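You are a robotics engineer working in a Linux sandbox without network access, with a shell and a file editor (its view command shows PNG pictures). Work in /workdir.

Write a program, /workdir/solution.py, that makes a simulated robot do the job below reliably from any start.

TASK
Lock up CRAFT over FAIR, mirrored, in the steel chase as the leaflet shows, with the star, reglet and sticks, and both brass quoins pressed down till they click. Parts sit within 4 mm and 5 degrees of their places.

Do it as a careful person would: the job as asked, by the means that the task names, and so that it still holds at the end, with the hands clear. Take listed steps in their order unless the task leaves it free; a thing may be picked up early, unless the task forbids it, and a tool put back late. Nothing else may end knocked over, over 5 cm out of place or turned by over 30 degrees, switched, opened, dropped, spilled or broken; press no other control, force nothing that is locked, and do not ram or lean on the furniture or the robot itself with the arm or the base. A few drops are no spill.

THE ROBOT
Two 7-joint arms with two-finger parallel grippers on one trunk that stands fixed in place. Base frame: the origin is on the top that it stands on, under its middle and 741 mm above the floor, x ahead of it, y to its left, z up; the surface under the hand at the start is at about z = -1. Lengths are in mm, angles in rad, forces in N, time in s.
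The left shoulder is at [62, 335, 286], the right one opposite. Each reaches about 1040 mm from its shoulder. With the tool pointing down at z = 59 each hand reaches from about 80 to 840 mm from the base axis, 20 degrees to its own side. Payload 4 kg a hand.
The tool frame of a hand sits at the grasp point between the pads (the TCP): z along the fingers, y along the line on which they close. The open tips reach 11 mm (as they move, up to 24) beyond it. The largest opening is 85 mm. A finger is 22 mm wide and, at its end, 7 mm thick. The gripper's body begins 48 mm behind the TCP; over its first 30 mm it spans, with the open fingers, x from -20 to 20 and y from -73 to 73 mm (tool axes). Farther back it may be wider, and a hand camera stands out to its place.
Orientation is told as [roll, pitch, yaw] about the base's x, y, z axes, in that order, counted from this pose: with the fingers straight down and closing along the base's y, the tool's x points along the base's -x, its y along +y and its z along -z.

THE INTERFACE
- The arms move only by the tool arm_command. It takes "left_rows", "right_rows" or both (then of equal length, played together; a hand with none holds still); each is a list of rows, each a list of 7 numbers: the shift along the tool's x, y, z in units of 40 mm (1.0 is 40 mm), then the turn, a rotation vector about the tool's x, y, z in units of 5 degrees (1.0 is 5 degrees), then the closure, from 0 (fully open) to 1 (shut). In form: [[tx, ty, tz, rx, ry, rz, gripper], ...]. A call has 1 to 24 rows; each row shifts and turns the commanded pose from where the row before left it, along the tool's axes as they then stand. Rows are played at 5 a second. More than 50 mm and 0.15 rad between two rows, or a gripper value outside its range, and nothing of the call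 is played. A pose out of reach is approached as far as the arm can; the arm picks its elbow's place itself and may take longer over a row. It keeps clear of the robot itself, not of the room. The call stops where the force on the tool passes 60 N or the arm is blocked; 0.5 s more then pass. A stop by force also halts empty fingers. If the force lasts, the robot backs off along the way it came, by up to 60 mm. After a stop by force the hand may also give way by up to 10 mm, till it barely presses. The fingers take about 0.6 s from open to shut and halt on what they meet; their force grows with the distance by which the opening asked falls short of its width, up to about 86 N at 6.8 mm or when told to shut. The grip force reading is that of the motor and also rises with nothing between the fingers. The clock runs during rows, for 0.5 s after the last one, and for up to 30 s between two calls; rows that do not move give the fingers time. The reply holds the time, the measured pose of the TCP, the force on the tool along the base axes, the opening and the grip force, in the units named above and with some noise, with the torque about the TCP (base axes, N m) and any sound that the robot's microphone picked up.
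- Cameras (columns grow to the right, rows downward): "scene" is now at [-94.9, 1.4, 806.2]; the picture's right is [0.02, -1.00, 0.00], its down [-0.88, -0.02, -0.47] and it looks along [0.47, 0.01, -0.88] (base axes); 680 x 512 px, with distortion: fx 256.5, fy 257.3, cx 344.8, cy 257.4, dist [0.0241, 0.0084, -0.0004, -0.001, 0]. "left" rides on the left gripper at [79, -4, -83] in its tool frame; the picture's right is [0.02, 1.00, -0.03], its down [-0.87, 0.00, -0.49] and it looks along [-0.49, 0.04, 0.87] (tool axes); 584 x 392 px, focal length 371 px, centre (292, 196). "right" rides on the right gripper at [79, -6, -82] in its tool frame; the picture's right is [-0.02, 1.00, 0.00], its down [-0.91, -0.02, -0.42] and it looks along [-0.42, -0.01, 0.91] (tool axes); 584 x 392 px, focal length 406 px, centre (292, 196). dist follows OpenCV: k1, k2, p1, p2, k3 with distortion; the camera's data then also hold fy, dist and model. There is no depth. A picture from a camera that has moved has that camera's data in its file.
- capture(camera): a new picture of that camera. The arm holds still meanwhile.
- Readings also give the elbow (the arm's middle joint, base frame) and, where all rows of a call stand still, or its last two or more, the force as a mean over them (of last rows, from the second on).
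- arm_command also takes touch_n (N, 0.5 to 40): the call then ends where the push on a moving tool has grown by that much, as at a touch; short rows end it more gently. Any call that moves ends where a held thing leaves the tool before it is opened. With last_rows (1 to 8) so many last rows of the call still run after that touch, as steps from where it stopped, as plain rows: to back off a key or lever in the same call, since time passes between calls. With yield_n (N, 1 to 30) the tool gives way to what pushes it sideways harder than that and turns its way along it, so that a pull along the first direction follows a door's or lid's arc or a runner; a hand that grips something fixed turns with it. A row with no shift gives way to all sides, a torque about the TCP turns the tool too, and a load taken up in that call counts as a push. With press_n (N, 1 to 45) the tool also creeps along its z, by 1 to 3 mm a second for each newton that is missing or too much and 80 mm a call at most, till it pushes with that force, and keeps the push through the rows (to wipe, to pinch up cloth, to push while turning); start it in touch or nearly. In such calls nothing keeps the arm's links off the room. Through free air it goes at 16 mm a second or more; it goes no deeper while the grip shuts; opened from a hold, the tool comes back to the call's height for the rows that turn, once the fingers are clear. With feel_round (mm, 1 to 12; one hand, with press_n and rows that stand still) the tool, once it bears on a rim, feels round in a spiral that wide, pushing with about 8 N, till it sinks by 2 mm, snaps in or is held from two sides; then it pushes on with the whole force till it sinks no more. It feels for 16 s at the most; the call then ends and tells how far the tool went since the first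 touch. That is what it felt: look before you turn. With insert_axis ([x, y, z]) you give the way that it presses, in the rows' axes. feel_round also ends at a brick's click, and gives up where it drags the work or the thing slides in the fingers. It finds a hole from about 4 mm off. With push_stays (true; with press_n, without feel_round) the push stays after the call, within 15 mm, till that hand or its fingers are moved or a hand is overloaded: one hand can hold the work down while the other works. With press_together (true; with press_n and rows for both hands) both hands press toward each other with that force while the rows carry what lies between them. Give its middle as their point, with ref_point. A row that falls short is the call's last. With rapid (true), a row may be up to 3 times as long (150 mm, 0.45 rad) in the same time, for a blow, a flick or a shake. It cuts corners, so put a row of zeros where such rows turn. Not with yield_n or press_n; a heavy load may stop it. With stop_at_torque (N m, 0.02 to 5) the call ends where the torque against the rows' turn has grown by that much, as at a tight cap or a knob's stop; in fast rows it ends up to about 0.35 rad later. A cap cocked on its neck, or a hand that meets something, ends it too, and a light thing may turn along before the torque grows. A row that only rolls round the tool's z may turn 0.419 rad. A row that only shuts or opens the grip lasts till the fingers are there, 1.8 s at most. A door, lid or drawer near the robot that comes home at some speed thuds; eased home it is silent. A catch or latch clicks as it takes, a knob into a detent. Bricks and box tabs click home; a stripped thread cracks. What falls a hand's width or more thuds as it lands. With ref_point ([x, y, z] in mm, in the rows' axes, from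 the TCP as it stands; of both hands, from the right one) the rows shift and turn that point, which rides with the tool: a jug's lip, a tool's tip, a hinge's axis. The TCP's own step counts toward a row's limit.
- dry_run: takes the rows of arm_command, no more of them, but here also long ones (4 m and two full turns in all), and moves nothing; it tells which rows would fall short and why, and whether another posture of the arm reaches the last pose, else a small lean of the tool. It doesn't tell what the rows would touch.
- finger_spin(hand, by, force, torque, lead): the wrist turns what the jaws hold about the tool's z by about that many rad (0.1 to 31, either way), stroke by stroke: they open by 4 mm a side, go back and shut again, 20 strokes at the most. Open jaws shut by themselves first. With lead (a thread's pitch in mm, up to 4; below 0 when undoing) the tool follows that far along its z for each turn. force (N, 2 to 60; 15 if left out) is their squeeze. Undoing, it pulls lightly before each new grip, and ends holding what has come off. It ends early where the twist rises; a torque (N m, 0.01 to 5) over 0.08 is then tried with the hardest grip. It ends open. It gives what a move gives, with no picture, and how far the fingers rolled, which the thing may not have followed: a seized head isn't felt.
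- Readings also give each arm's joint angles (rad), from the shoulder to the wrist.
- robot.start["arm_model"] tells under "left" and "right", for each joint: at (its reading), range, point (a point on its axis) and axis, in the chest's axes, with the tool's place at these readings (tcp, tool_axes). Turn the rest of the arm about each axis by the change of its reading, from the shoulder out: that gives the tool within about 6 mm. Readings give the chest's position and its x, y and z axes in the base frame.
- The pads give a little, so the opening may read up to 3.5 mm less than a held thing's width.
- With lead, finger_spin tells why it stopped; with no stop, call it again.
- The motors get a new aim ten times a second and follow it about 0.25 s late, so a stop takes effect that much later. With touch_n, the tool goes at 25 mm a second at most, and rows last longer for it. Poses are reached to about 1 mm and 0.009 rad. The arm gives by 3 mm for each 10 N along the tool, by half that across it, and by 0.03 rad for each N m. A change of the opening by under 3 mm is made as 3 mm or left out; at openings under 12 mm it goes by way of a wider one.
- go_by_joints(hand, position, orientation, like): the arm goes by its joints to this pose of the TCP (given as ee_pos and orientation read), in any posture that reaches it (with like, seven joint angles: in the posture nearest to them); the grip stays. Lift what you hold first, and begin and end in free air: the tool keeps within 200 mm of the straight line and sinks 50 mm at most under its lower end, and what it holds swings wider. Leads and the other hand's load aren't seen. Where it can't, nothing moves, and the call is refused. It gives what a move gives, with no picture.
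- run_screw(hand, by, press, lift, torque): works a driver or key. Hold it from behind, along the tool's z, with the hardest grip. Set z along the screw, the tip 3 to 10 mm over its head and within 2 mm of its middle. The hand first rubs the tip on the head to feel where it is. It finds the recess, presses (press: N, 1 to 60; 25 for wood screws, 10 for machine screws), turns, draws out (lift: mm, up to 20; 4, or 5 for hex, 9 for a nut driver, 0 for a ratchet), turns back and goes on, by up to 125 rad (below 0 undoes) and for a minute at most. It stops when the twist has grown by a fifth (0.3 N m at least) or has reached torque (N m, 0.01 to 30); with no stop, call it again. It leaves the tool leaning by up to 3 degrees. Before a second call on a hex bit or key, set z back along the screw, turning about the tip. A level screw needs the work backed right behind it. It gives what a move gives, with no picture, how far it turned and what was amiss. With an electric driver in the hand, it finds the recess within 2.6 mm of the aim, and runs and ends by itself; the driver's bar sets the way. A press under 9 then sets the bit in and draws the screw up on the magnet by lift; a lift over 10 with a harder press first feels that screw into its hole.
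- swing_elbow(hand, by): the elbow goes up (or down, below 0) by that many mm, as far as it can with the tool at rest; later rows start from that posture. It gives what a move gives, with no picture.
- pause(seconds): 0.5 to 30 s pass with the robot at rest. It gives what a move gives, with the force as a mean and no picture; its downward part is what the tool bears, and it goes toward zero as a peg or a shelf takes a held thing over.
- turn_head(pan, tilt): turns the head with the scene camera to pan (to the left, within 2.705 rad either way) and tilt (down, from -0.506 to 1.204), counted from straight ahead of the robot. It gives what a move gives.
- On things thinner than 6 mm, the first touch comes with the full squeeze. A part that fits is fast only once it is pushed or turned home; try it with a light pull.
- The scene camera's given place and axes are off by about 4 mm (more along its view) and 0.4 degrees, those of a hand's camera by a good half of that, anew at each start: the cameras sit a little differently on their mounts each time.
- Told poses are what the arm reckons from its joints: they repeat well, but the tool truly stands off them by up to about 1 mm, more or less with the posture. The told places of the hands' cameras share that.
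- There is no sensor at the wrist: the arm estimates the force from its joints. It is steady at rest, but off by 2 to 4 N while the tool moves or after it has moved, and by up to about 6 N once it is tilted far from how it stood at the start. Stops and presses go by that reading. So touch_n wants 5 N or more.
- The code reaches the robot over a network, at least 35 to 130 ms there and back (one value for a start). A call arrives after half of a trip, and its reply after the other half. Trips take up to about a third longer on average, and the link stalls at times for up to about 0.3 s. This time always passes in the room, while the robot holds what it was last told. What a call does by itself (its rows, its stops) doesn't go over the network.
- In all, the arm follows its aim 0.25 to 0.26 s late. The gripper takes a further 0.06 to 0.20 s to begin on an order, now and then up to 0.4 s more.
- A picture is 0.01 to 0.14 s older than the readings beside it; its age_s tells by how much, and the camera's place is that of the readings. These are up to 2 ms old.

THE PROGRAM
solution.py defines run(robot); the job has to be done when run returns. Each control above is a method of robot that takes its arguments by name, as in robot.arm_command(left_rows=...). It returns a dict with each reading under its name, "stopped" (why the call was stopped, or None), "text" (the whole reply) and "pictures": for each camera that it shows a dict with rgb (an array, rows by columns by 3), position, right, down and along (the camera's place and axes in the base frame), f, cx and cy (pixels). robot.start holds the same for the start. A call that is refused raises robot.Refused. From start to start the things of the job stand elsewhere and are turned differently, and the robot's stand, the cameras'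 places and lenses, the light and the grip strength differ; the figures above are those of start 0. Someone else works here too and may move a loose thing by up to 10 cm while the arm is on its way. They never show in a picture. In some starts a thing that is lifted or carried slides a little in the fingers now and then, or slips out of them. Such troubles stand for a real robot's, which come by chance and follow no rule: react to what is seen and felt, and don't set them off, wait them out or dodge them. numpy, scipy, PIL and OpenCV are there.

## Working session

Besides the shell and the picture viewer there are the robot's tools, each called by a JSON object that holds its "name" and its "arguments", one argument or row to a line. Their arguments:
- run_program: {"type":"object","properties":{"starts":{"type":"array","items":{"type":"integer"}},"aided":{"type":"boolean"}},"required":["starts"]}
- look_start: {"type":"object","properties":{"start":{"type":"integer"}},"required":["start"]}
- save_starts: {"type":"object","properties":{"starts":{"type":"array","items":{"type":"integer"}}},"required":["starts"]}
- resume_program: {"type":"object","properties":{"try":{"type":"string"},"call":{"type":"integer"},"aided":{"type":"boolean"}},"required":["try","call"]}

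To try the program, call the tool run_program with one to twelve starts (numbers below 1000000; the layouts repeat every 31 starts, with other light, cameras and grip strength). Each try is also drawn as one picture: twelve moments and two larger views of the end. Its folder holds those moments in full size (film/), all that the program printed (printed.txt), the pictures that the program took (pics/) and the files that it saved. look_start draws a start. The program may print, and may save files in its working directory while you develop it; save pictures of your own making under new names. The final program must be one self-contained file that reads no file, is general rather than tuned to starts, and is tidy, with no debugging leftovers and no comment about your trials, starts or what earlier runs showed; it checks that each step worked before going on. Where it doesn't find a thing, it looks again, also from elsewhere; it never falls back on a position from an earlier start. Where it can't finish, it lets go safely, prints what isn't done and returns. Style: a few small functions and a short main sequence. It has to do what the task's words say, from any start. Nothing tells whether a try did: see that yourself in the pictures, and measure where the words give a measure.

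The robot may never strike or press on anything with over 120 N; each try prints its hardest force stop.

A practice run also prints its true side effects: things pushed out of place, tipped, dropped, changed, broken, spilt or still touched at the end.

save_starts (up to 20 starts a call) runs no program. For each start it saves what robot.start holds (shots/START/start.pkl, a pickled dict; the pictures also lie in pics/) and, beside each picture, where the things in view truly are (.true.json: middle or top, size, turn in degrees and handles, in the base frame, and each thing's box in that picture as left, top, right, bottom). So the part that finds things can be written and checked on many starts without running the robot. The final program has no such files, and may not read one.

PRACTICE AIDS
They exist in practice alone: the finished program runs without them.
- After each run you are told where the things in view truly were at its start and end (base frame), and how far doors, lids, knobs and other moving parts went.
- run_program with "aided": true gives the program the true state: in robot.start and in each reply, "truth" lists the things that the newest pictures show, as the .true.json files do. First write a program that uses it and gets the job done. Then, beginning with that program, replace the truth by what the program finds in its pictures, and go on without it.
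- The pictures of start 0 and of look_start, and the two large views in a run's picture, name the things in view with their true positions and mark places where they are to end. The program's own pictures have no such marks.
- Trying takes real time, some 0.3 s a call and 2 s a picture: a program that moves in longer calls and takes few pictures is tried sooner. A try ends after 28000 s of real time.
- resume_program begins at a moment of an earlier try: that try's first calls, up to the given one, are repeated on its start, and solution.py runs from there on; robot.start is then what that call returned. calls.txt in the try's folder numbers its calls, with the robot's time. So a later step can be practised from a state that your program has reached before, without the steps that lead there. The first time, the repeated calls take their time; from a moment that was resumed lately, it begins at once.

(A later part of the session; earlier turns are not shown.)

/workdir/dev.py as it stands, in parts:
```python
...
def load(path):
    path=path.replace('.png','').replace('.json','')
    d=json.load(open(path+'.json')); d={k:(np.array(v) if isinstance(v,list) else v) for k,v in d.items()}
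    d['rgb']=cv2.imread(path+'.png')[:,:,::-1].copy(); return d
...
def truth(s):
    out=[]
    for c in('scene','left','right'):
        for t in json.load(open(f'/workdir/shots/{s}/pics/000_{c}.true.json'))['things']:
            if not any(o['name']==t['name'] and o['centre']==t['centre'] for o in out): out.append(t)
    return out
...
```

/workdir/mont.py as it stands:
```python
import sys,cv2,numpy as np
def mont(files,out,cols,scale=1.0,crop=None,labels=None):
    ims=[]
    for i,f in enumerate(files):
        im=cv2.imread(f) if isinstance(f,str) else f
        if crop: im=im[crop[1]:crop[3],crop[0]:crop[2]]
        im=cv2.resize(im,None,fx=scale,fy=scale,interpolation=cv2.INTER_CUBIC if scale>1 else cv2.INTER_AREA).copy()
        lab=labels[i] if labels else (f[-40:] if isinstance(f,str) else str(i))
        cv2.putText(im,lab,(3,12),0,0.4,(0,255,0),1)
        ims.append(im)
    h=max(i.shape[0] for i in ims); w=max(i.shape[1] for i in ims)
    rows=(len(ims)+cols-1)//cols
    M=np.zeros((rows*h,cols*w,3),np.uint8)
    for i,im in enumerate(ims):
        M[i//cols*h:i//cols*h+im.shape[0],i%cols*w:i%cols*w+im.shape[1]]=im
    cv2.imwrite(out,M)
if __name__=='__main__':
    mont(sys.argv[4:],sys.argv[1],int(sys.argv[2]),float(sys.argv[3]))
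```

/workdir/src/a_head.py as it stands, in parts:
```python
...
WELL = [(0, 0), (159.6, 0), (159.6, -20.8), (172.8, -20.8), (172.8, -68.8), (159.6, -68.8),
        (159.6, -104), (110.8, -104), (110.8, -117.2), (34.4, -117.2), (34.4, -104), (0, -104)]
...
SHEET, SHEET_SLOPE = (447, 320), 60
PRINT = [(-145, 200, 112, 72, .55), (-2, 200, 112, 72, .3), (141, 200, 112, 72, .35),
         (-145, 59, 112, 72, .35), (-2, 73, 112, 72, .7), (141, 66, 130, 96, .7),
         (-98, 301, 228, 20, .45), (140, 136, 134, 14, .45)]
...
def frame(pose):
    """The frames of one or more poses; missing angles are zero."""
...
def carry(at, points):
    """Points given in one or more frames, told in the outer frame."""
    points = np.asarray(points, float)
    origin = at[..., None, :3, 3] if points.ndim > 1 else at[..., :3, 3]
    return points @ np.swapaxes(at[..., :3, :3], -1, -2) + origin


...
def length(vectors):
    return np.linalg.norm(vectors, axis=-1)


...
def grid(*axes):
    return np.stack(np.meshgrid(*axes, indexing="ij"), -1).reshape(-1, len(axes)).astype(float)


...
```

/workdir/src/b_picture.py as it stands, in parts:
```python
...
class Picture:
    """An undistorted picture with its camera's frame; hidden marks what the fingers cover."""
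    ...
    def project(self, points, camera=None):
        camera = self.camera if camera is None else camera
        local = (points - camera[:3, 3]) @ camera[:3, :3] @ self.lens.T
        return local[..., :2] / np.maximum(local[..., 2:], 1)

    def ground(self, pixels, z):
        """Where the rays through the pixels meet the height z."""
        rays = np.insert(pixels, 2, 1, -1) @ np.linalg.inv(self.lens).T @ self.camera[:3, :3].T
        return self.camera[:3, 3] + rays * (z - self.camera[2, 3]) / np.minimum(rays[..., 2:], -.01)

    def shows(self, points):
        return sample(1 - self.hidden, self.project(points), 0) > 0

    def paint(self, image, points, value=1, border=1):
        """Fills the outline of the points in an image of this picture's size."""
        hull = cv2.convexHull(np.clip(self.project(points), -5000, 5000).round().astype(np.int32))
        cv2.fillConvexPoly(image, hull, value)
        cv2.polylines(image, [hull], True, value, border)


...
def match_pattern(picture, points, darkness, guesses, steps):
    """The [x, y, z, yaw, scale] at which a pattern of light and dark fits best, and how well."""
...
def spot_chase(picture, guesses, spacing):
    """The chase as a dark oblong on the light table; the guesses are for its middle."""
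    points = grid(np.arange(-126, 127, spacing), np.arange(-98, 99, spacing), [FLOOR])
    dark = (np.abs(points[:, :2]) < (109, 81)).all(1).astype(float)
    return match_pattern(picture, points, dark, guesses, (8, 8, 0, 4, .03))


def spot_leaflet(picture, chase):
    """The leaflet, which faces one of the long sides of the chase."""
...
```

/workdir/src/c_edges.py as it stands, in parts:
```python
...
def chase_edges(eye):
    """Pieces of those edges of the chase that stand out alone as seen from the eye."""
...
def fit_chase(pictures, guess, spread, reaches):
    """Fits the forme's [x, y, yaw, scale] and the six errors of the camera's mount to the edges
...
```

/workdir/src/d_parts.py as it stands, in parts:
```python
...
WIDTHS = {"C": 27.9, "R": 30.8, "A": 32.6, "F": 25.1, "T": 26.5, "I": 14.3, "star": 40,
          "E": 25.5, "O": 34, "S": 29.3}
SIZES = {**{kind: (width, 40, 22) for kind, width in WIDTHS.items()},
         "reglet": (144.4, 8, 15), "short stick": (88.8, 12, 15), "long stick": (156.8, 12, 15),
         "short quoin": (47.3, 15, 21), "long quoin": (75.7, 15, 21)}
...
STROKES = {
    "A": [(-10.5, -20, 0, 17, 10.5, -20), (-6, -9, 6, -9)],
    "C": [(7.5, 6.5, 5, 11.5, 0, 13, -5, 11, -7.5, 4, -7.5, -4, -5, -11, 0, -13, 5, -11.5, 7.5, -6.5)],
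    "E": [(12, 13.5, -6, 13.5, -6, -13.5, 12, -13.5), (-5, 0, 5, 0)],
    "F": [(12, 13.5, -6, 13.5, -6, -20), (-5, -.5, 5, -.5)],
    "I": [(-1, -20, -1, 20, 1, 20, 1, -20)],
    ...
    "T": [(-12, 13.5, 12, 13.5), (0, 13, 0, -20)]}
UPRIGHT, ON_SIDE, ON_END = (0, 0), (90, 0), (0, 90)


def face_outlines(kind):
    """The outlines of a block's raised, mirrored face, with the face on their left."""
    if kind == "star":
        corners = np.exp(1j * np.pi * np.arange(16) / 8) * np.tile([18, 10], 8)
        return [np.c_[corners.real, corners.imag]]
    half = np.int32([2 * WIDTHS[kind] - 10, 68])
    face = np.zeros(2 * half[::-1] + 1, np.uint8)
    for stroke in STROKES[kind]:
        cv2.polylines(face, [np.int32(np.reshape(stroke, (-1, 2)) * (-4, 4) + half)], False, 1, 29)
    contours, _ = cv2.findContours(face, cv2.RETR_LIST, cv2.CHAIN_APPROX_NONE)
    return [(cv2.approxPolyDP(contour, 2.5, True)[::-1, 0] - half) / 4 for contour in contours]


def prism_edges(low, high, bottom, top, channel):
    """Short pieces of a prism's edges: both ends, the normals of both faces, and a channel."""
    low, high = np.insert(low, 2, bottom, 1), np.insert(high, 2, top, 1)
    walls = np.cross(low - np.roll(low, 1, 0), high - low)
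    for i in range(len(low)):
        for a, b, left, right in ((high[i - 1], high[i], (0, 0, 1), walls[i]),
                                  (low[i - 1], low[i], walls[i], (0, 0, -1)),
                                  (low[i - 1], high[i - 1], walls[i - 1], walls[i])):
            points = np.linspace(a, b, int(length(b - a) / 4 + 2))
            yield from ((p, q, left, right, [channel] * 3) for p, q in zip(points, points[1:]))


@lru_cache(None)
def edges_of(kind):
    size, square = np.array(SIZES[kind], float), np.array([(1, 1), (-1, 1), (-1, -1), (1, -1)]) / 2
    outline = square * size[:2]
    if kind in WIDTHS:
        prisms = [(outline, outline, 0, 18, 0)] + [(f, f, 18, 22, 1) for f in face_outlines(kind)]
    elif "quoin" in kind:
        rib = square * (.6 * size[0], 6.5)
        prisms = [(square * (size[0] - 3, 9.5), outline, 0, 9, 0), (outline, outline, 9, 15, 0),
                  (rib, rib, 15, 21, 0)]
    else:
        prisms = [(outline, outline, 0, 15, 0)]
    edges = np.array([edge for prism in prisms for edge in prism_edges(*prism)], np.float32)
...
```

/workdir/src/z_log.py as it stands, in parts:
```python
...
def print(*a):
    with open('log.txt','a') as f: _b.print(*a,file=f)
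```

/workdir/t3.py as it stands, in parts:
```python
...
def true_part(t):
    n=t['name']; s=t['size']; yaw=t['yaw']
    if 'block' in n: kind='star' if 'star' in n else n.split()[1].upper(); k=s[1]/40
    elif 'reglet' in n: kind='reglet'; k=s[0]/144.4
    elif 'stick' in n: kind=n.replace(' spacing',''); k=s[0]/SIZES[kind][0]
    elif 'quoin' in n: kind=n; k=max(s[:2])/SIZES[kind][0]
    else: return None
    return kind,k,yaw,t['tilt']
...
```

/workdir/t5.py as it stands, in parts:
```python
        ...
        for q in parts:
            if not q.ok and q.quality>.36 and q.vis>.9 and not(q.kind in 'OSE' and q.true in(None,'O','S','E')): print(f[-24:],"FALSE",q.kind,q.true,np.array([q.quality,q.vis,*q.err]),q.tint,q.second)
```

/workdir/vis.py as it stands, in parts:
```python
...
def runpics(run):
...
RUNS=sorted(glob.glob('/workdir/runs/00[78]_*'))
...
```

```bash
cd /workdir && python3 - <<'EOF'
s=open('src/d_parts.py').read()
a=s.index('UPRIGHT, ON_SIDE')
s=s[:a]+'''UPRIGHT, ON_SIDE, ON_END = (0, 0), (90, 0), (0, 90)
CUBE = grid(*[(-.5, .5)] * 3)


def face_outlines(kind):
    """The outlines of a block's raised, mirrored face."""
    if kind == "star":
        corners = np.exp(1j * np.pi * np.arange(16) / 8) * np.tile([18, 10], 8)
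        return [np.c_[corners.real, corners.imag]]
    half = np.int32([2 * WIDTHS[kind] - 10, 68])
    face = np.zeros(2 * half[::-1] + 1, np.uint8)
    for stroke in STROKES[kind]:
        cv2.polylines(face, [np.int32(np.reshape(stroke, (-1, 2)) * (-4, 4) + half)], False, 1, 29)
    contours, _ = cv2.findContours(face, cv2.RETR_LIST, cv2.CHAIN_APPROX_NONE)
    return [(cv2.approxPolyDP(contour, 2, True)[:, 0] - half) / 4 for contour in contours]


@lru_cache(None)
def shape(kind):
    """A part's materials, the corners of its convex pieces, and its face's outlines in layers."""
    size = np.array(SIZES[kind])
    if kind in WIDTHS:
        layers = [[np.insert(line, 2, z, 1) for line in face_outlines(kind)] for z in (7.5, 11)]
        return ("wood", "red" if kind == "star" else "ink"), [CUBE * (size[0], 40, 18) - (0, 0, 2)], layers
    if "quoin" in kind:
        body = np.r_[CUBE * (size[0], 15, 6) + (0, 0, 1.5), CUBE * (size[0] - 3, 9.5, 9) - (0, 0, 6)]
        return ("brass",), [body, CUBE * (.6 * size[0], 6.5, 6) + (0, 0, 7.5)], []
    return ("red" if kind == "reglet" else "brown",), [CUBE * size], []


@dataclass(eq=False)
class Part:
    kind: str
    pose: np.ndarray
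    scale: float
    score: float = 0

    def corners(self, margin=0):
        return carry(frame(self.pose), CUBE * (np.array(SIZES[self.kind]) * self.scale + 2 * margin))


def height(kind, rest):
    return np.abs(frame([0, 0, 0, 0, *rest])[2, :3]) @ SIZES[kind]


'''
open('src/d_parts.py','w').write(s)
EOF
cat > src/d_see.py <<'EOF'
# ---------------------------------------------------------------- seeing parts

def ramp(values, low, high):
    return np.clip((values - low) / (high - low), 0, 1)


def blurred(image, sigma):
    return cv2.GaussianBlur(image, (0, 0), sigma)


def filtered(image, operation, span):
    return cv2.morphologyEx(image, operation, np.ones((int(span) | 1,) * 2))


def outline_map(image, seen, blur):
    """A map whose sum over a shape is the length of outline along which the image rises inward."""
    slope = np.array(np.gradient(blurred(image, blur) - blurred(image, 3 * blur))) * blur
    slope *= seen / (blurred(filtered(np.hypot(*slope), cv2.MORPH_DILATE, 4 * blur), blur) + .012)
    return -np.gradient(slope[0], axis=0) - np.gradient(slope[1], axis=1)


def tints(picture, per_mm):
    """How much each pixel stands out from the ground around it, and how red and how brassy."""
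    r, g, b = np.moveaxis(np.log(blurred(picture.rgb, 1) + 8), -1, 0)
    red, warm = (t - filtered(blurred(t, 1.5), cv2.MORPH_OPEN, 70 * per_mm) for t in (r - g, r - b))
    dark = ramp(filtered(g, cv2.MORPH_BLACKHAT, 60 * per_mm), .15, .7)
    return np.dstack([np.maximum(ramp(warm, .13, .35), .7 * dark),
                      ramp(2 * red - warm, .15, .4), ramp(warm - 2 * red, .1, .35)])


class Patch:
    """A square of a picture about a point, at a given size of pixel, to try parts against."""

    def __init__(self, picture, point, radius, pixel):
        per_mm = picture.lens[0, 0] / ((point - picture.camera[:3, 3]) @ picture.camera[:3, 2])
        zoom, half = 1 / (pixel * per_mm), int(radius / pixel)
        crop = np.eye(3)
        crop[:2] = np.c_[np.eye(2) * zoom, half - zoom * picture.project(point)]
        self.view, self.pixel = crop @ picture.lens @ np.linalg.inv(picture.camera)[:3], pixel
        r, g, b, stands, red, brassy, self.seen = (
            cv2.warpAffine(layer, crop[:2], (2 * half, 2 * half), borderMode=cv2.BORDER_REPLICATE)
            for layer in picture.layers)
        body, ruddy, ink = (outline_map(image, self.seen, max(1, zoom, .7 / pixel)) * pixel
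                            for image in (r - b - .3 * g, r - g, -g - .7 * (r - b)))
        area = .05 * pixel ** 2 * self.seen
        self.maps = {"wood": body + area * (2 * stands * (1 - .2 * brassy) - 1), "ink": ink,
                     "red": ruddy + area * (2 * stands * (.6 + .4 * red) - 1),
                     "brown": body + area * (2 * stands * (1 - .5 * red - .3 * brassy) - 1),
                     "brass": body + area * (2 * stands * (.7 + .4 * brassy - .4 * red) - 1)}

    def scores(self, kind, at, slack=0):
        """How well the part fits at a frame, for each shift by up to slack pixels."""
        def flat(points):
            local = points @ view[:, :3].T + view[:, 3]
            return np.int32(local[:, :2] / local[:, 2:] * 16)

        (materials, pieces, layers), view = shape(kind), self.view @ at
        masks = np.zeros((2, *self.seen.shape), np.uint8)
        for piece in pieces:
            cv2.fillConvexPoly(masks[0], cv2.convexHull(flat(piece)), 1, shift=4)
        for layer in layers:
            cv2.fillPoly(masks[1], [flat(line) for line in layer], 1, shift=4)
        masks = masks[:, slack:-slack or None, slack:-slack or None]
        masks[0] |= masks[1]
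        total = np.zeros((2 * slack + 1,) * 2)
        for mask, material in zip(masks, materials):
            x, y, w, h = cv2.boundingRect(mask)
            if w:
                mask = mask[y:y + h, x:x + w]
                lines, _ = cv2.findContours(mask, cv2.RETR_LIST, cv2.CHAIN_APPROX_TC89_L1)
                total += cv2.matchTemplate(self.maps[material][y:y + h + 2 * slack, x:x + w + 2 * slack],
                                           np.float32(mask), cv2.TM_CCORR)
                total -= .25 * self.pixel * sum(cv2.arcLength(line, True) for line in lines)
        return total

    def best(self, kind, pose, scale, slack, allowed=0):
        """The part, slid on its level to where it fits best."""
        scores = self.scores(kind, frame(pose) * [scale, scale, scale, 1], slack) + allowed
        u, v, w = self.view @ [*pose[:3], 1]
        row, column = np.unravel_index(scores.argmax(), scores.shape)
        level = np.c_[self.view[:, :2], self.view[:, 2:] @ [pose[2], 1]]
        x, y, w = np.linalg.solve(level, [u / w + column - slack, v / w + row - slack, 1])
        return Part(kind, np.array([x / w, y / w, *pose[2:]]), scale, scores.max())

    def refine(self, part, scale):
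        stiff = 200 if part.kind in "EOS" else 2000
        part = Part(part.kind, part.pose, part.scale, -np.inf)
        for turn, grow in ((0, 0), (4, 0), (0, .05), (2, 0), (0, .025), (1, 0)):
            for way in {-1, 1} if turn or grow else (0,):
                other = self.best(part.kind, part.pose + [0, 0, 0, way * turn, 0, 0], part.scale + way * grow, 6)
                other.score -= stiff * (other.scale / scale - 1) ** 2
                if other.score > part.score:
                    part = other
                    break
        return part


USUAL = ([(kind, UPRIGHT) for kind in SIZES] + [("short quoin", (90, 0)), ("long quoin", (90, 0))]
         + [(kind, rest) for kind in "EO" for rest in ((90, 0), (0, 90))])


def identify(picture, point, radius, choices, scale):
    """The part that best explains the picture about a point; choices are (kind, rest)."""
    rough, patch = [], Patch(picture, point, radius + 110, 1.8)
    for kind, rest in choices:
        yaws = range(0, 180, 5) if SIZES[kind][0] > 80 else range(0, 360, 12)
        poses = grid(*zip(point[:2]), [height(kind, rest) * scale / 2], yaws, *zip(rest))
        for half in np.split(poses, 2):
            rough.append(max((patch.best(kind, pose, scale, int(radius / 1.8)) for pose in half), key=lambda p: p.score))
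    patch = Patch(picture, point, radius + 110, .6)
    fine = sorted((patch.refine(part, scale) for part in sorted(rough, key=lambda p: -p.score)[:10]), key=lambda p: -p.score)
    part = fine[0]; part.second=next(((f.kind,round(float(part.score-f.score))) for f in fine if f.kind!=part.kind),None)
    return part


def find_parts(picture, blind, scale):
    per_mm = picture.lens[0, 0] / picture.camera[2, 3]
    r, g, b = np.moveaxis(np.log(blurred(picture.rgb, .5) + 12), -1, 0)
    blind = blind.copy(); blind[[0, -1]] = 1; blind[:, [0, -1]] = 1
    picture.layers = np.float32([r, g, b, *np.moveaxis(tints(picture, per_mm), -1, 0), 1 - blind])
    floor = filtered(filtered(r - b + blind, cv2.MORPH_OPEN, 70 * per_mm) * (1 - blind), cv2.MORPH_DILATE, 10 * per_mm) > .6
    marks = filtered(np.uint8((picture.layers[3] > .5) & ~floor & (blind == 0)), cv2.MORPH_OPEN, 4 * per_mm)
    found = []
    count, labels = cv2.connectedComponents(marks)
    for label in range(1, count):
        for _ in range(4):
            cells = np.unique(picture.ground(np.argwhere((labels == label) & (marks > 0))[:, ::-1], 10).round() // 4, axis=0) * 4 + 2
            if not 25 < len(cells) < 1500:
                break
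            middle = (cells.min(0) + cells.max(0)) / 2
            part = identify(picture, middle, max(10, length(cells - middle).max() - 15), USUAL, scale)
            if part.score < 25:
                break
            ring = np.zeros_like(marks)
            picture.paint(ring, part.corners(5))
            picture.paint(ring, part.corners(2), 0)
            picture.paint(ring, part.corners(-2), 2)
            part.vis = (1 - blind[ring == 1].mean()) * picture.shows(part.corners(3)).mean()
            part.tint = np.array([np.median(t[ring == 2]) - np.median(t[ring == 1]) for t in (r - g, g - b, g)] + [np.median((r-b)[ring == 1])])
            part.ring = 1; part.quality = part.score/100
            found.append(part)
            for image in (marks, picture.layers[6]):
                picture.paint(image, part.corners(2), 0)
    return found


EOF
sed -i 's/q.quality>.36 and q.vis>.9/q.quality>.4 and q.vis>.97/' t5.py
cat >> t5.py <<'EOF'
    for k in SIZES:
        v=np.array([[q.score,q.second[1] if q.second else 99] for r in R for q in r[2] if q.ok and q.kind==k and q.vis>.97])
        if len(v): print(k,len(v),np.percentile(v[:,0],[0,10,50,100]).round(),np.percentile(v[:,1],[0,10,50]).round())
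EOF
export OMP_NUM_THREADS=1 OPENBLAS_NUM_THREADS=1; time python3 t5.py 2>&1 | tail -70
```

```text
multiprocessing.pool.RemoteTraceback: 
"""
Traceback (most recent call last):
  File "/workdir/t5.py", line 7, in one
    t0=time.time(); b=blind_of(p); parts=find_parts(p,b,p.cal[3]); dt=time.time()-t0
                                         ~~~~~~~~~~^^^^^^^^^^^^^^
  File "/workdir/src/d_see.py", line 131, in find_parts
    part = identify(picture, middle, max(10, length(cells - middle).max() - 15), USUAL, scale)
  File "/workdir/src/d_see.py", line 111, in identify
    fine = sorted((patch.refine(part, scale) for part in sorted(rough, key=lambda p: -p.score)[:10]), key=lambda p: -p.score)
  File "/workdir/src/d_see.py", line 111, in <genexpr>
    fine = sorted((patch.refine(part, scale) for part in sorted(rough, key=lambda p: -p.score)[:10]), key=lambda p: -p.score)
                   ~~~~~~~~~~~~^^^^^^^^^^^^^
  File "/workdir/src/d_see.py", line 90, in refine
    other = self.best(part.kind, part.pose + [0, 0, 0, way * turn, 0, 0], part.scale + way * grow, 6)
  File "/workdir/src/d_see.py", line 78, in best
    scores = self.scores(kind, frame(pose) * [scale, scale, scale, 1], slack) + allowed
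             ~~~~~~~~~~~^^^^^^^^^^^^^^^^^^^^^^^^^^^^^^^^^^^^^^^^^^^^^^^^^^^^^
  File "/workdir/src/d_see.py", line 71, in scores
    total += cv2.matchTemplate(self.maps[material][y:y + h + 2 * slack, x:x + w + 2 * slack],
             ~~~~~~~~~~~~~~~~~^^^^^^^^^^^^^^^^^^^^^^^^^^^^^^^^^^^^^^^^^^^^^^^^^^^^^^^^^^^^^^^
cv2.error: OpenCV(4.12.0) /io/opencv/modules/imgproc/src/templmatch.cpp:1168: error: (-215:Assertion failed) (depth == CV_8U || depth == CV_32F) && type == _templ.type() && _img.dims() <= 2 in function 'matchTemplate'

"""

The above exception was the direct cause of the following exception:

Traceback (most recent call last):
  File "/workdir/t5.py", line 20, in <module>
    R=sum(Pool(2).map(one,RUNS),[]); pickle.dump(R,open('tmp/R.pkl','wb'))
          ~~~~~~~~~~~^^^^^^^^^^
cv2.error: OpenCV(4.12.0) /io/opencv/modules/imgproc/src/templmatch.cpp:1168: error: (-215:Assertion failed) (depth == CV_8U || depth == CV_32F) && type == _templ.type() && _img.dims() <= 2 in function 'matchTemplate'

real	0m5.426s
user	0m9.282s
sys	0m0.387s
```

```bash
cd /workdir && sed -i 's/    return -np.gradient(slope\[0\], axis=0) - np.gradient(slope\[1\], axis=1)/    return np.float32(-np.gradient(slope[0], axis=0) - np.gradient(slope[1], axis=1))/' src/d_see.py
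export OMP_NUM_THREADS=1 OPENBLAS_NUM_THREADS=1; time timeout 570 python3 t5.py 2>&1 | tail -70
```

```text
time 2.8884314270470086 13.843422412872314
237
[[0.66 1.   0.9  0.07 0.  ]
 [0.89 1.   0.98 0.31 0.  ]
 [1.08 1.   1.   0.6  0.  ]
 [1.68 1.   1.   1.58 0.  ]
 [2.37 1.   1.   3.44 1.  ]
 [3.44 1.   1.   5.95 4.  ]]
tart10/pics/026_left.png MISSED ['R']
tart10/pics/030_left.png MISSED ['R']
tart10/pics/037_left.png MISSED ['R']
art10/pics/052_right.png MISSED ['R']
art10/pics/059_right.png MISSED ['R']
art10/pics/062_right.png MISSED ['R']
art10/pics/066_right.png MISSED ['R']
art10/pics/066_right.png FALSE short stick None [ 0.43  1.   50.29 -3.  ] [ 0.12  0.12 -0.57  0.01] ('long stick', 19)
art10/pics/076_right.png MISSED ['reglet']
art10/pics/076_right.png FALSE long stick reglet [ 1.46  1.    5.25 -1.  ] [ 0.22  0.15 -0.3   0.02] ('short stick', 22)
art10/pics/076_right.png FALSE T None [  0.64   1.   126.02  53.  ] [0.18 0.29 0.1  0.21] ('E', 5)
tart10/pics/088_left.png FALSE short stick None [ 1.56  1.   32.66 -1.  ] [ 0.34  0.18 -0.62  0.39] ('long stick', 34)
tart4/pics/054_right.png FALSE long stick long stick [2.53 1.   6.14 0.  ] [ 0.34  0.14 -0.81  0.3 ] ('short stick', 103)
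tart4/pics/061_right.png MISSED ['long stick']
tart16/pics/084_left.png FALSE short stick None [ 1.18  1.   35.68  0.  ] [ 0.21  0.04 -0.23  0.25] ('long stick', 24)
tart16/pics/084_left.png FALSE F None [  1.52   1.   163.15 -57.  ] [ 0.14  0.18 -0.39  0.24] ('E', 12)
tart16/pics/097_left.png FALSE A None [ 1.26  1.   91.87 -1.  ] [ 0.16  0.24 -0.06  0.16] ('O', 8)
tart16/pics/097_left.png FALSE F None [  1.24   1.   165.38 -59.  ] [ 0.11  0.04 -0.83  0.27] ('E', 15)
tart2/pics/060_right.png MISSED ['long stick']
tart2/pics/060_right.png FALSE short quoin None [ 0.58  1.   62.97  1.  ] [ 0.3   0.24 -0.86  0.31] ('short stick', 4)
tart2/pics/072_right.png FALSE C None [  1.75   0.98  75.63 -53.  ] [ 0.16  0.21 -0.7   0.31] ('S', 6)
tart2/pics/076_right.png MISSED ['long stick']
tart2/pics/076_right.png FALSE long stick long stick [2.55 1.   7.9  0.  ] [ 0.34  0.32 -0.73  0.31] ('reglet', 77)
tart20/pics/093_left.png FALSE A None [  1.69   1.   109.46 -75.  ] [ 0.24  0.37 -0.23  0.17] ('R', 24)
tart28/pics/026_left.png MISSED ['long stick']
tart28/pics/026_left.png FALSE long stick long stick [2.74 1.   6.27 0.  ] [ 0.29  0.42 -0.31  0.28] ('short stick', 113)
art28/pics/069_right.png MISSED ['long stick']
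art28/pics/069_right.png FALSE short stick None [ 0.9   1.   35.85  0.  ] [ 0.28  0.45 -0.11  0.32] ('T', 58)
tart28/pics/077_left.png MISSED ['short stick']
tart28/pics/077_left.png FALSE short stick None [ 0.64  1.   16.16  2.  ] [ 0.23  0.27 -1.04  0.18] ('long stick', 11)
art28/pics/085_right.png MISSED ['F', 'A']
art28/pics/085_right.png FALSE short quoin F [ 0.5   1.   11.21 -2.  ] [ 0.23  0.19 -1.04  0.13] ('O', 5)
art28/pics/085_right.png FALSE S A [ 0.9   1.    2.39 -2.  ] [ 0.17  0.2  -1.07  0.26] ('C', 3)
art28/pics/089_right.png FALSE short stick None [ 1.07  1.   34.39  1.  ] [ 0.29  0.55 -0.11  0.35] ('long stick', 1)
tart5/pics/058_right.png FALSE short stick None [ 1.56  1.   39.33  0.  ] [ 0.26  0.24 -0.66  0.19] ('long quoin', 71)
tart5/pics/075_right.png FALSE short stick None [ 1.2   0.98 41.62  0.  ] [ 0.29  0.26 -0.61  0.18] ('long stick', 28)
tart7/pics/061_right.png MISSED ['long stick']
tart7/pics/061_right.png FALSE long stick long stick [ 2.66  1.    7.13 -1.  ] [ 0.26  0.3  -1.31  0.03] ('short stick', 109)
tart7/pics/068_right.png FALSE long stick None [  1.31   1.   453.59  47.  ] [-0.01  0.03 -0.03  1.23] ('long quoin', 9)
tart7/pics/068_right.png FALSE A None [   0.71    1.    365.32 -103.  ] [-0.13  0.34  0.    1.2 ] ('O', 5)
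tart7/pics/068_right.png FALSE reglet None [  1.36   1.   545.43  47.  ] [ 0.05 -0.12 -0.3   1.1 ] ('A', 48)
tart7/pics/068_right.png FALSE reglet None [  1.22   1.   773.46  49.  ] [ 0.23 -0.3  -0.42  1.18] ('A', 43)
tart7/pics/068_right.png FALSE reglet None [  0.83   1.   630.64  51.  ] [0.06 0.03 0.05 0.97] ('A', 31)
tart7/pics/068_right.png FALSE long quoin None [   1.39    1.   1080.78   40.  ] [ 0.16  0.18 -0.52  1.43] ('long stick', 26)
start7/pics/076_left.png MISSED ['C']
start7/pics/076_left.png FALSE T C [   1.07    1.      1.53 -177.  ] [ 0.17  0.21 -0.69  0.11] ('I', 31)
start7/pics/096_left.png MISSED ['I']
C 15 [127. 151. 167. 208.] [13. 24. 39.]
R 32 [ 87. 126. 169. 259.] [23. 39. 74.]
A 29 [ 99. 144. 187. 245.] [44. 56. 78.]
F 32 [ 94. 114. 159. 204.] [ 6.  9. 16.]
T 9 [125. 140. 168. 200.] [49. 50. 56.]
I 22 [ 87.  98. 124. 173.] [52. 56. 78.]
star 16 [154. 179. 228. 308.] [ 74. 101. 126.]
O 2 [197. 201. 217. 237.] [85. 85. 86.]
reglet 11 [193. 203. 236. 344.] [115. 122. 217.]
short stick 14 [ 99. 100. 138. 207.] [56. 61. 68.]
long stick 19 [157. 193. 254. 333.] [29. 57. 99.]
short quoin 16 [ 66.  82. 107. 155.] [33. 52. 65.]
long quoin 17 [118. 137. 159. 222.] [36. 39. 78.]
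real	3m32.718s
user	6m6.002s
sys	0m2.342s
```

```bash
cd /workdir && python3 mont.py tmp/m.png 3 0.8 tmp/d_16_084* tmp/d_16_097* tmp/d_2_072* tmp/d_20_093* tmp/d_7_076* tmp/d_10_052*
```

```text
(no output)
```

View /workdir/tmp/m.png

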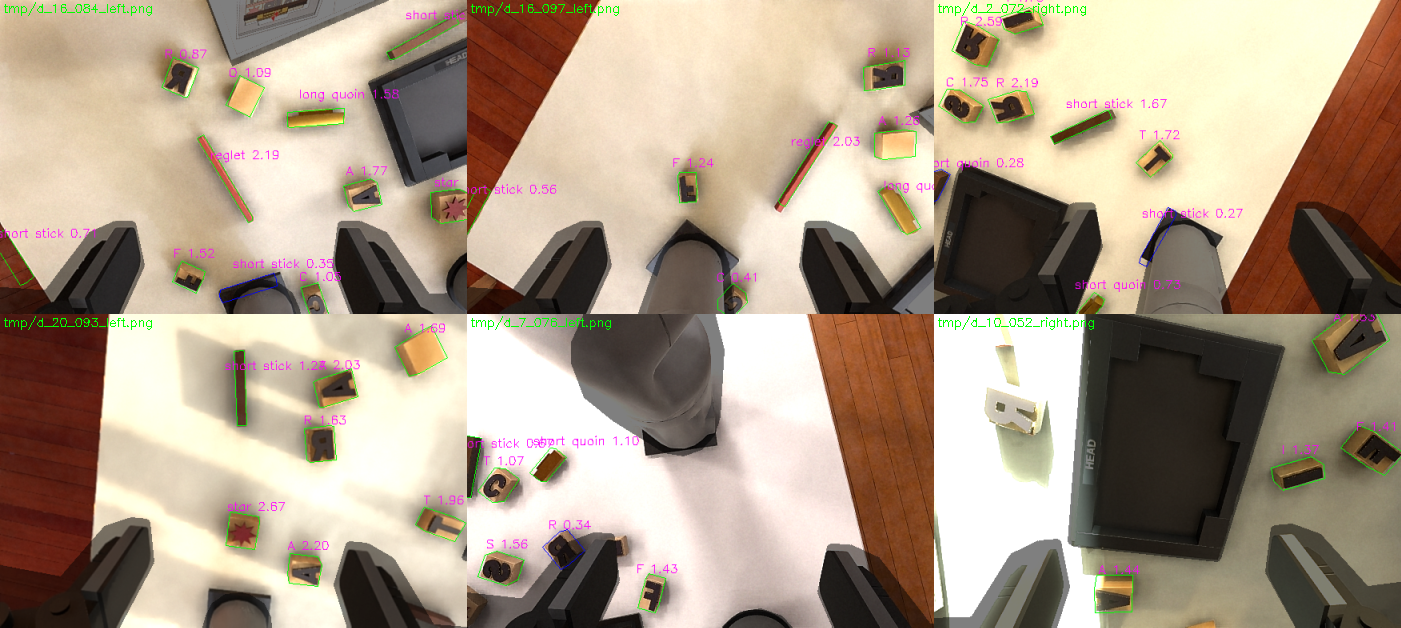

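```bash
cd /workdir && cat > t7.py <<'EOF'
from t4 import *
# mean edge profiles of chase edges against slant, with true scale
for run in RUNS:
    P=runpics(run); T=dev.truth(P[0].start)
    ks=[t['size'][0]/SIZES[true_part(t)[0]][0] for t in T if 'long sp' in t['name'] or 'reglet' in t['name']]
    print(P[0].start,np.mean(ks).round(3),[ (t['centre'],t['size']) for t in T if 'chase' in t['name']],P[0].cal[3].round(3),P[4].cal[3].round(3))
P=runpics('runs/008_start5'); ims=[]
for p in (P[1],P[5]):
    x=p.cal; F=frame([x[0],x[1],0,x[2]]); e=chase_edges(carry(np.linalg.inv(F),p.camera[:3,3])/x[3]); uv=p.project(carry(F,e*x[3]))
    im=cv2.resize(np.clip((p.rgb[:,:,::-1]/255)**.6*300,0,255).astype(np.uint8),None,fx=2,fy=2,interpolation=cv2.INTER_CUBIC)
    for a in uv.mean(1): cv2.circle(im,tuple(((a+.5)*2-.5).round().astype(int)),1,(0,0,255),-1)
    c=(uv.mean((0,1))*2).astype(int); ims.append(im[0:700,max(0,c[0]-370):c[0]+370])
mont(ims,'tmp/m.png',2,1)
EOF
python3 t7.py
```

```text
10 0.983 [] 0.972 0.977
4 1.009 [] 1.0 1.016
16 0.976 [([268.0, -28.0, 2.0], [210.0, 156.0, 18.0])] 0.965 0.971
2 1.142 [] 1.139 1.122
20 1.116 [] 1.103 1.097
28 1.009 [] 1.009 1.016
5 1.102 [] 1.117 1.093
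7 0.983 [] 0.967 0.982
```

View /workdir/tmp/m.png

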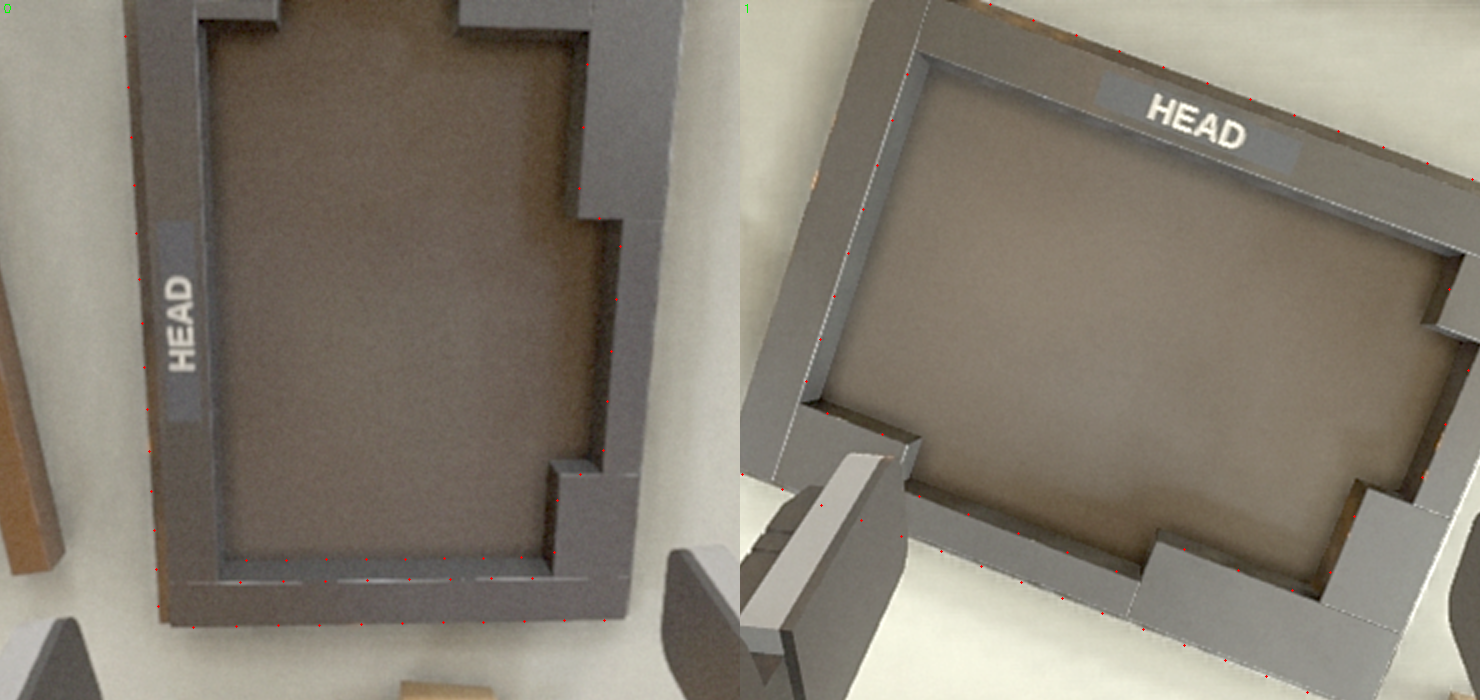

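```bash
cd /workdir && cat > t8.py <<'EOF'
from t4 import *
for run in RUNS:
    P=runpics(run); T=dev.truth(P[0].start); cal=pickle.load(open(run+'/cal.pkl','rb'))
    ks=[t['size'][0]/SIZES[true_part(t)[0]][0] for t in T if 'long sp' in t['name'] or 'reglet' in t['name']]
    for h in ('left','right'):
        Q=[p for p in P if h in p.file]; x=Q[0].cal.copy(); F=frame([x[0],x[1],0,x[2]])
        Q=[p for p in Q if p.shows(carry(F,np.c_[WELL,np.zeros(12)])).mean()>.3]
        for p in Q: p.camera=p.camera@np.linalg.inv(frame(x[4:]))
        x[4:]=0
        x,share=fit_chase(Q,x,np.array([10,10,5,.1,4,4,10,.6,.6,.6]),(10,7,4,3,2,2))
        print(P[0].start,h,len(Q),np.mean(ks).round(3),x[3].round(3),x,round(share,2)); cal[h]=(cal[h][0],x)
    pickle.dump(cal,open(run+'/cal.pkl','wb'))
EOF
python3 t8.py
```

```text
10 left 4 0.983 0.967 [388.84 117.09 268.41   0.97   2.96   4.34   1.83   0.     0.33   0.03] 0.82
10 right 7 0.983 0.985 [389.66 119.23 268.4    0.98   0.49  -0.31  -1.4   -0.18  -0.52  -0.1 ] 0.88
4 left 4 1.009 0.995 [ 582.98 -114.54  174.16    1.      1.3     1.29    1.56    0.05   -0.1     0.32] 0.97
4 right 7 1.009 1.006 [ 583.49 -115.07  174.16    1.01   -0.58    0.03    3.06    0.     -0.17    0.2 ] 0.93
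16 left 5 0.976 0.98 [318.35  58.2  273.56   0.98   2.54   0.28  -4.04  -0.04   0.2    0.09] 0.9
16 right 7 0.976 0.976 [317.5   57.67 273.78   0.98   1.11   1.32  -1.44  -0.07   0.01   0.29] 0.87
2 left 5 1.142 1.138 [391.3  -72.79 276.1    1.14   0.54  -0.29   0.21   0.36   0.08   0.34] 0.86
2 right 7 1.142 1.138 [391.82 -72.39 276.41   1.14   0.65  -0.05  -3.57  -0.05  -0.15   0.06] 0.93
20 left 5 1.116 1.115 [366.65 -31.35 263.72   1.12  -0.14  -1.44  -2.59   0.4    0.1   -0.1 ] 0.85
20 right 7 1.116 1.11 [366.18 -31.96 263.81   1.11   0.26   0.81  -2.3    0.25  -0.17   0.01] 0.77
28 left 5 1.009 1.041 [277.26 -50.76  92.15   1.04   0.37  -1.14  -8.46   0.92  -0.01  -0.31] 0.72
28 right 7 1.009 0.995 [278.62 -52.38  92.87   1.    -1.52  -6.67   0.7    0.69  -1.14   0.38] 0.52
5 left 5 1.102 1.111 [385.77 134.62 273.62   1.11   1.41   0.33   1.76   0.12   0.09  -0.34] 0.83
5 right 7 1.102 1.101 [385.84 134.55 273.9    1.1   -0.24  -0.23  -1.36  -0.09   0.12   0.24] 0.88
7 left 5 0.983 0.982 [271.88 127.96 274.1    0.98   0.55  -2.09  -3.77   0.05  -0.1    0.17] 0.98
7 right 7 0.983 0.978 [271.57 127.02 274.17   0.98   0.14   1.14   1.13  -0.27  -0.11   0.1 ] 0.97
```

```bash
cd /workdir && cat t_scene.py | head -40; cat > t9.py <<'EOF'
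from t4 import *
def spot2(picture, chase, both=True):
    flat = grid(np.arange(-246, 247, 12), np.arange(4, 341, 12), [0])
    dark = sum(shade * np.clip((np.array([w, h]) / 2 - np.abs(flat[:, :2] - (x, y))) / 12 + .5,
                               0, 1).prod(1) for x, y, w, h, shade in PRINT+[(0,160,447,320,-.3),(0,335,500,30,.5)])
    guesses = [[*carry(frame([*chase[:3], yaw]), [x, y, 0]), yaw + turn, .93]
               for yaw in (chase[3], chase[3] + 180)
               for x, y, turn in grid(range(-140, 141, 20), range(110, 291, 20), range(-24, 25, 8))]
    return match_pattern(picture, carry(frame([0, 0, 0, 0, SHEET_SLOPE]), flat), dark, guesses, (8, 8, 0, 3, .03))
files=[sorted(glob.glob(r+'/pics/*scene.png'))[-1] for r in RUNS]+[f'shots/{s}/pics/000_scene.png' for s in (10,28,20,1,3,8,9)]
for f in files:
    p=Picture(dev.load(f))
    c,v=spot_chase(p,grid(range(150,701,25),range(-400,401,25),[-4],range(0,180,15),[1.06]),14); c,v=spot_chase(p,c,3.5)
    a=spot_leaflet(p,c); b=spot2(p,c)
    g=p.grey-blurred(p.grey,8); p.grey=g/(np.sqrt(blurred(g*g,8))+.05)*.3
    d=spot2(p,c)
    print(f[-26:-15],round(v,2),*[f'{r[0][[0,1,3,4]].round(1)} {r[1]:.2f}' for r in (a,b,d)])
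EOF
python3 t9.py
```

```text
exec(open('src/a_head.py').read()+open('src/b_picture.py').read())
import dev,time
for s in range(40):
    t0=time.time()
    p=Picture(dev.start(s)['pictures']['scene'])
    c,v=spot_chase(p,grid(range(150,701,25),range(-400,401,25),[-4],range(0,180,15),[1.06]),14)
    c,v=spot_chase(p,c,3.5)
    l,w=spot_leaflet(p,c)
    T={t['name']:t for t in dev.truth(s)}; o=''
    if 'poster leaflet' in T:
        t=T['poster leaflet']; k=t['size'][0]/447; f=carry(frame([*t['centre'],t['yaw']]),[0,-101*k,0]); o+=f" leaf err {(l[:2]-f[:2]).round()} {wrap(l[3]-t['yaw']):.0f} {l[4]-k:.3f}"
    if 'steel chase' in T:
        t=T['steel chase']; o+=f" chase err {(c[:2]-t['centre'][:2]).round()} {wrap(c[3]-t['yaw'],180):.0f}"
    print(s,c[[0,1,3]].round(),round(c[4]-T['long spacing stick']['size'][0]/156.8,2),round(v,2),round(w,2),o)
print(time.time()-t0)
start10/pic 0.6 [557.7  26.7 268.6   0.9] 0.63 [561.7  27.2 268.9   0.9] 0.68 [557.7  27.2 268.    0.9] 0.56
_start4/pic 0.84 [ 466.6 -242.   171.6    0.9] 0.71 [ 467.1 -242.   171.8    0.9] 0.70 [ 466.6 -240.5  171.8    0.9] 0.56
start16/pic 0.74 [432.3  34.7 270.6   0.9] 0.74 [433.8  33.7 270.2   0.9] 0.75 [432.3  33.7 270.6   0.9] 0.55
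_start2/pic 0.79 [ 227.6 -233.    74.4    1. ] 0.33 [ 565.5 -129.4  266.6    0.8] 0.60 [ 550.2 -123.   275.1    0.9] 0.40
start20/pic 0.79 [ 505.5 -135.6  263.6    0.9] 0.73 [ 507.  -137.1  263.4    0.9] 0.73 [ 506.  -135.6  263.4    0.9] 0.56
start28/pic 0.57 [ 103.3 -105.3  111.     0.9] 0.28 [530.6  41.6 272.9   0.9] 0.50 [521.1  43.6 273.5   0.9] 0.47
_start5/pic 0.8 [527.1  55.7 273.8   1. ] 0.69 [528.4  53.8 273.6   1. ] 0.64 [527.9  54.3 273.6   1. ] 0.49
_start7/pic 0.83 [424.4  51.  273.2   0.9] 0.75 [424.4  50.5 273.6   0.9] 0.59 [423.9  50.5 273.6   0.9] 0.49
hots/10/pic 0.62 [101.5 -92.9 112.    0.8] 0.31 [  61.9 -127.1   86.9    0.9] 0.39 [556.2  25.2 269.9   0.9] 0.37
hots/28/pic 0.58 [ 102.4 -103.3  112.1    0.9] 0.29 [  62.4 -115.5   91.2    0.9] 0.34 [523.   44.8 273.6   0.9] 0.37
hots/20/pic 0.79 [ 506.5 -136.1  264.1    0.9] 0.48 [ 507.  -137.1  264.7    0.9] 0.52 [ 505.5 -137.1  264.7    0.9] 0.48
shots/1/pic 0.84 [543.5  41.6 268.4   1. ] 0.62 [541.5  41.1 269.2   1. ] 0.47 [541.5  41.1 269.    1. ] 0.44
shots/3/pic 0.83 [ 508.7 -118.3  268.6    0.9] 0.54 [ 508.2 -117.8  268.6    0.9] 0.41 [ 509.2 -118.3  268.     0.9] 0.46
shots/8/pic 0.8 [513.   91.1 269.8   0.9] 0.52 [512.5  89.6 269.4   0.9] 0.48 [510.   89.1 269.4   0.9] 0.43
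shots/9/pic 0.8 [549.6 -26.2 265.3   0.9] 0.66 [550.6 -28.2 265.3   0.9] 0.58 [549.6 -29.2 266.1   0.9] 0.50
```

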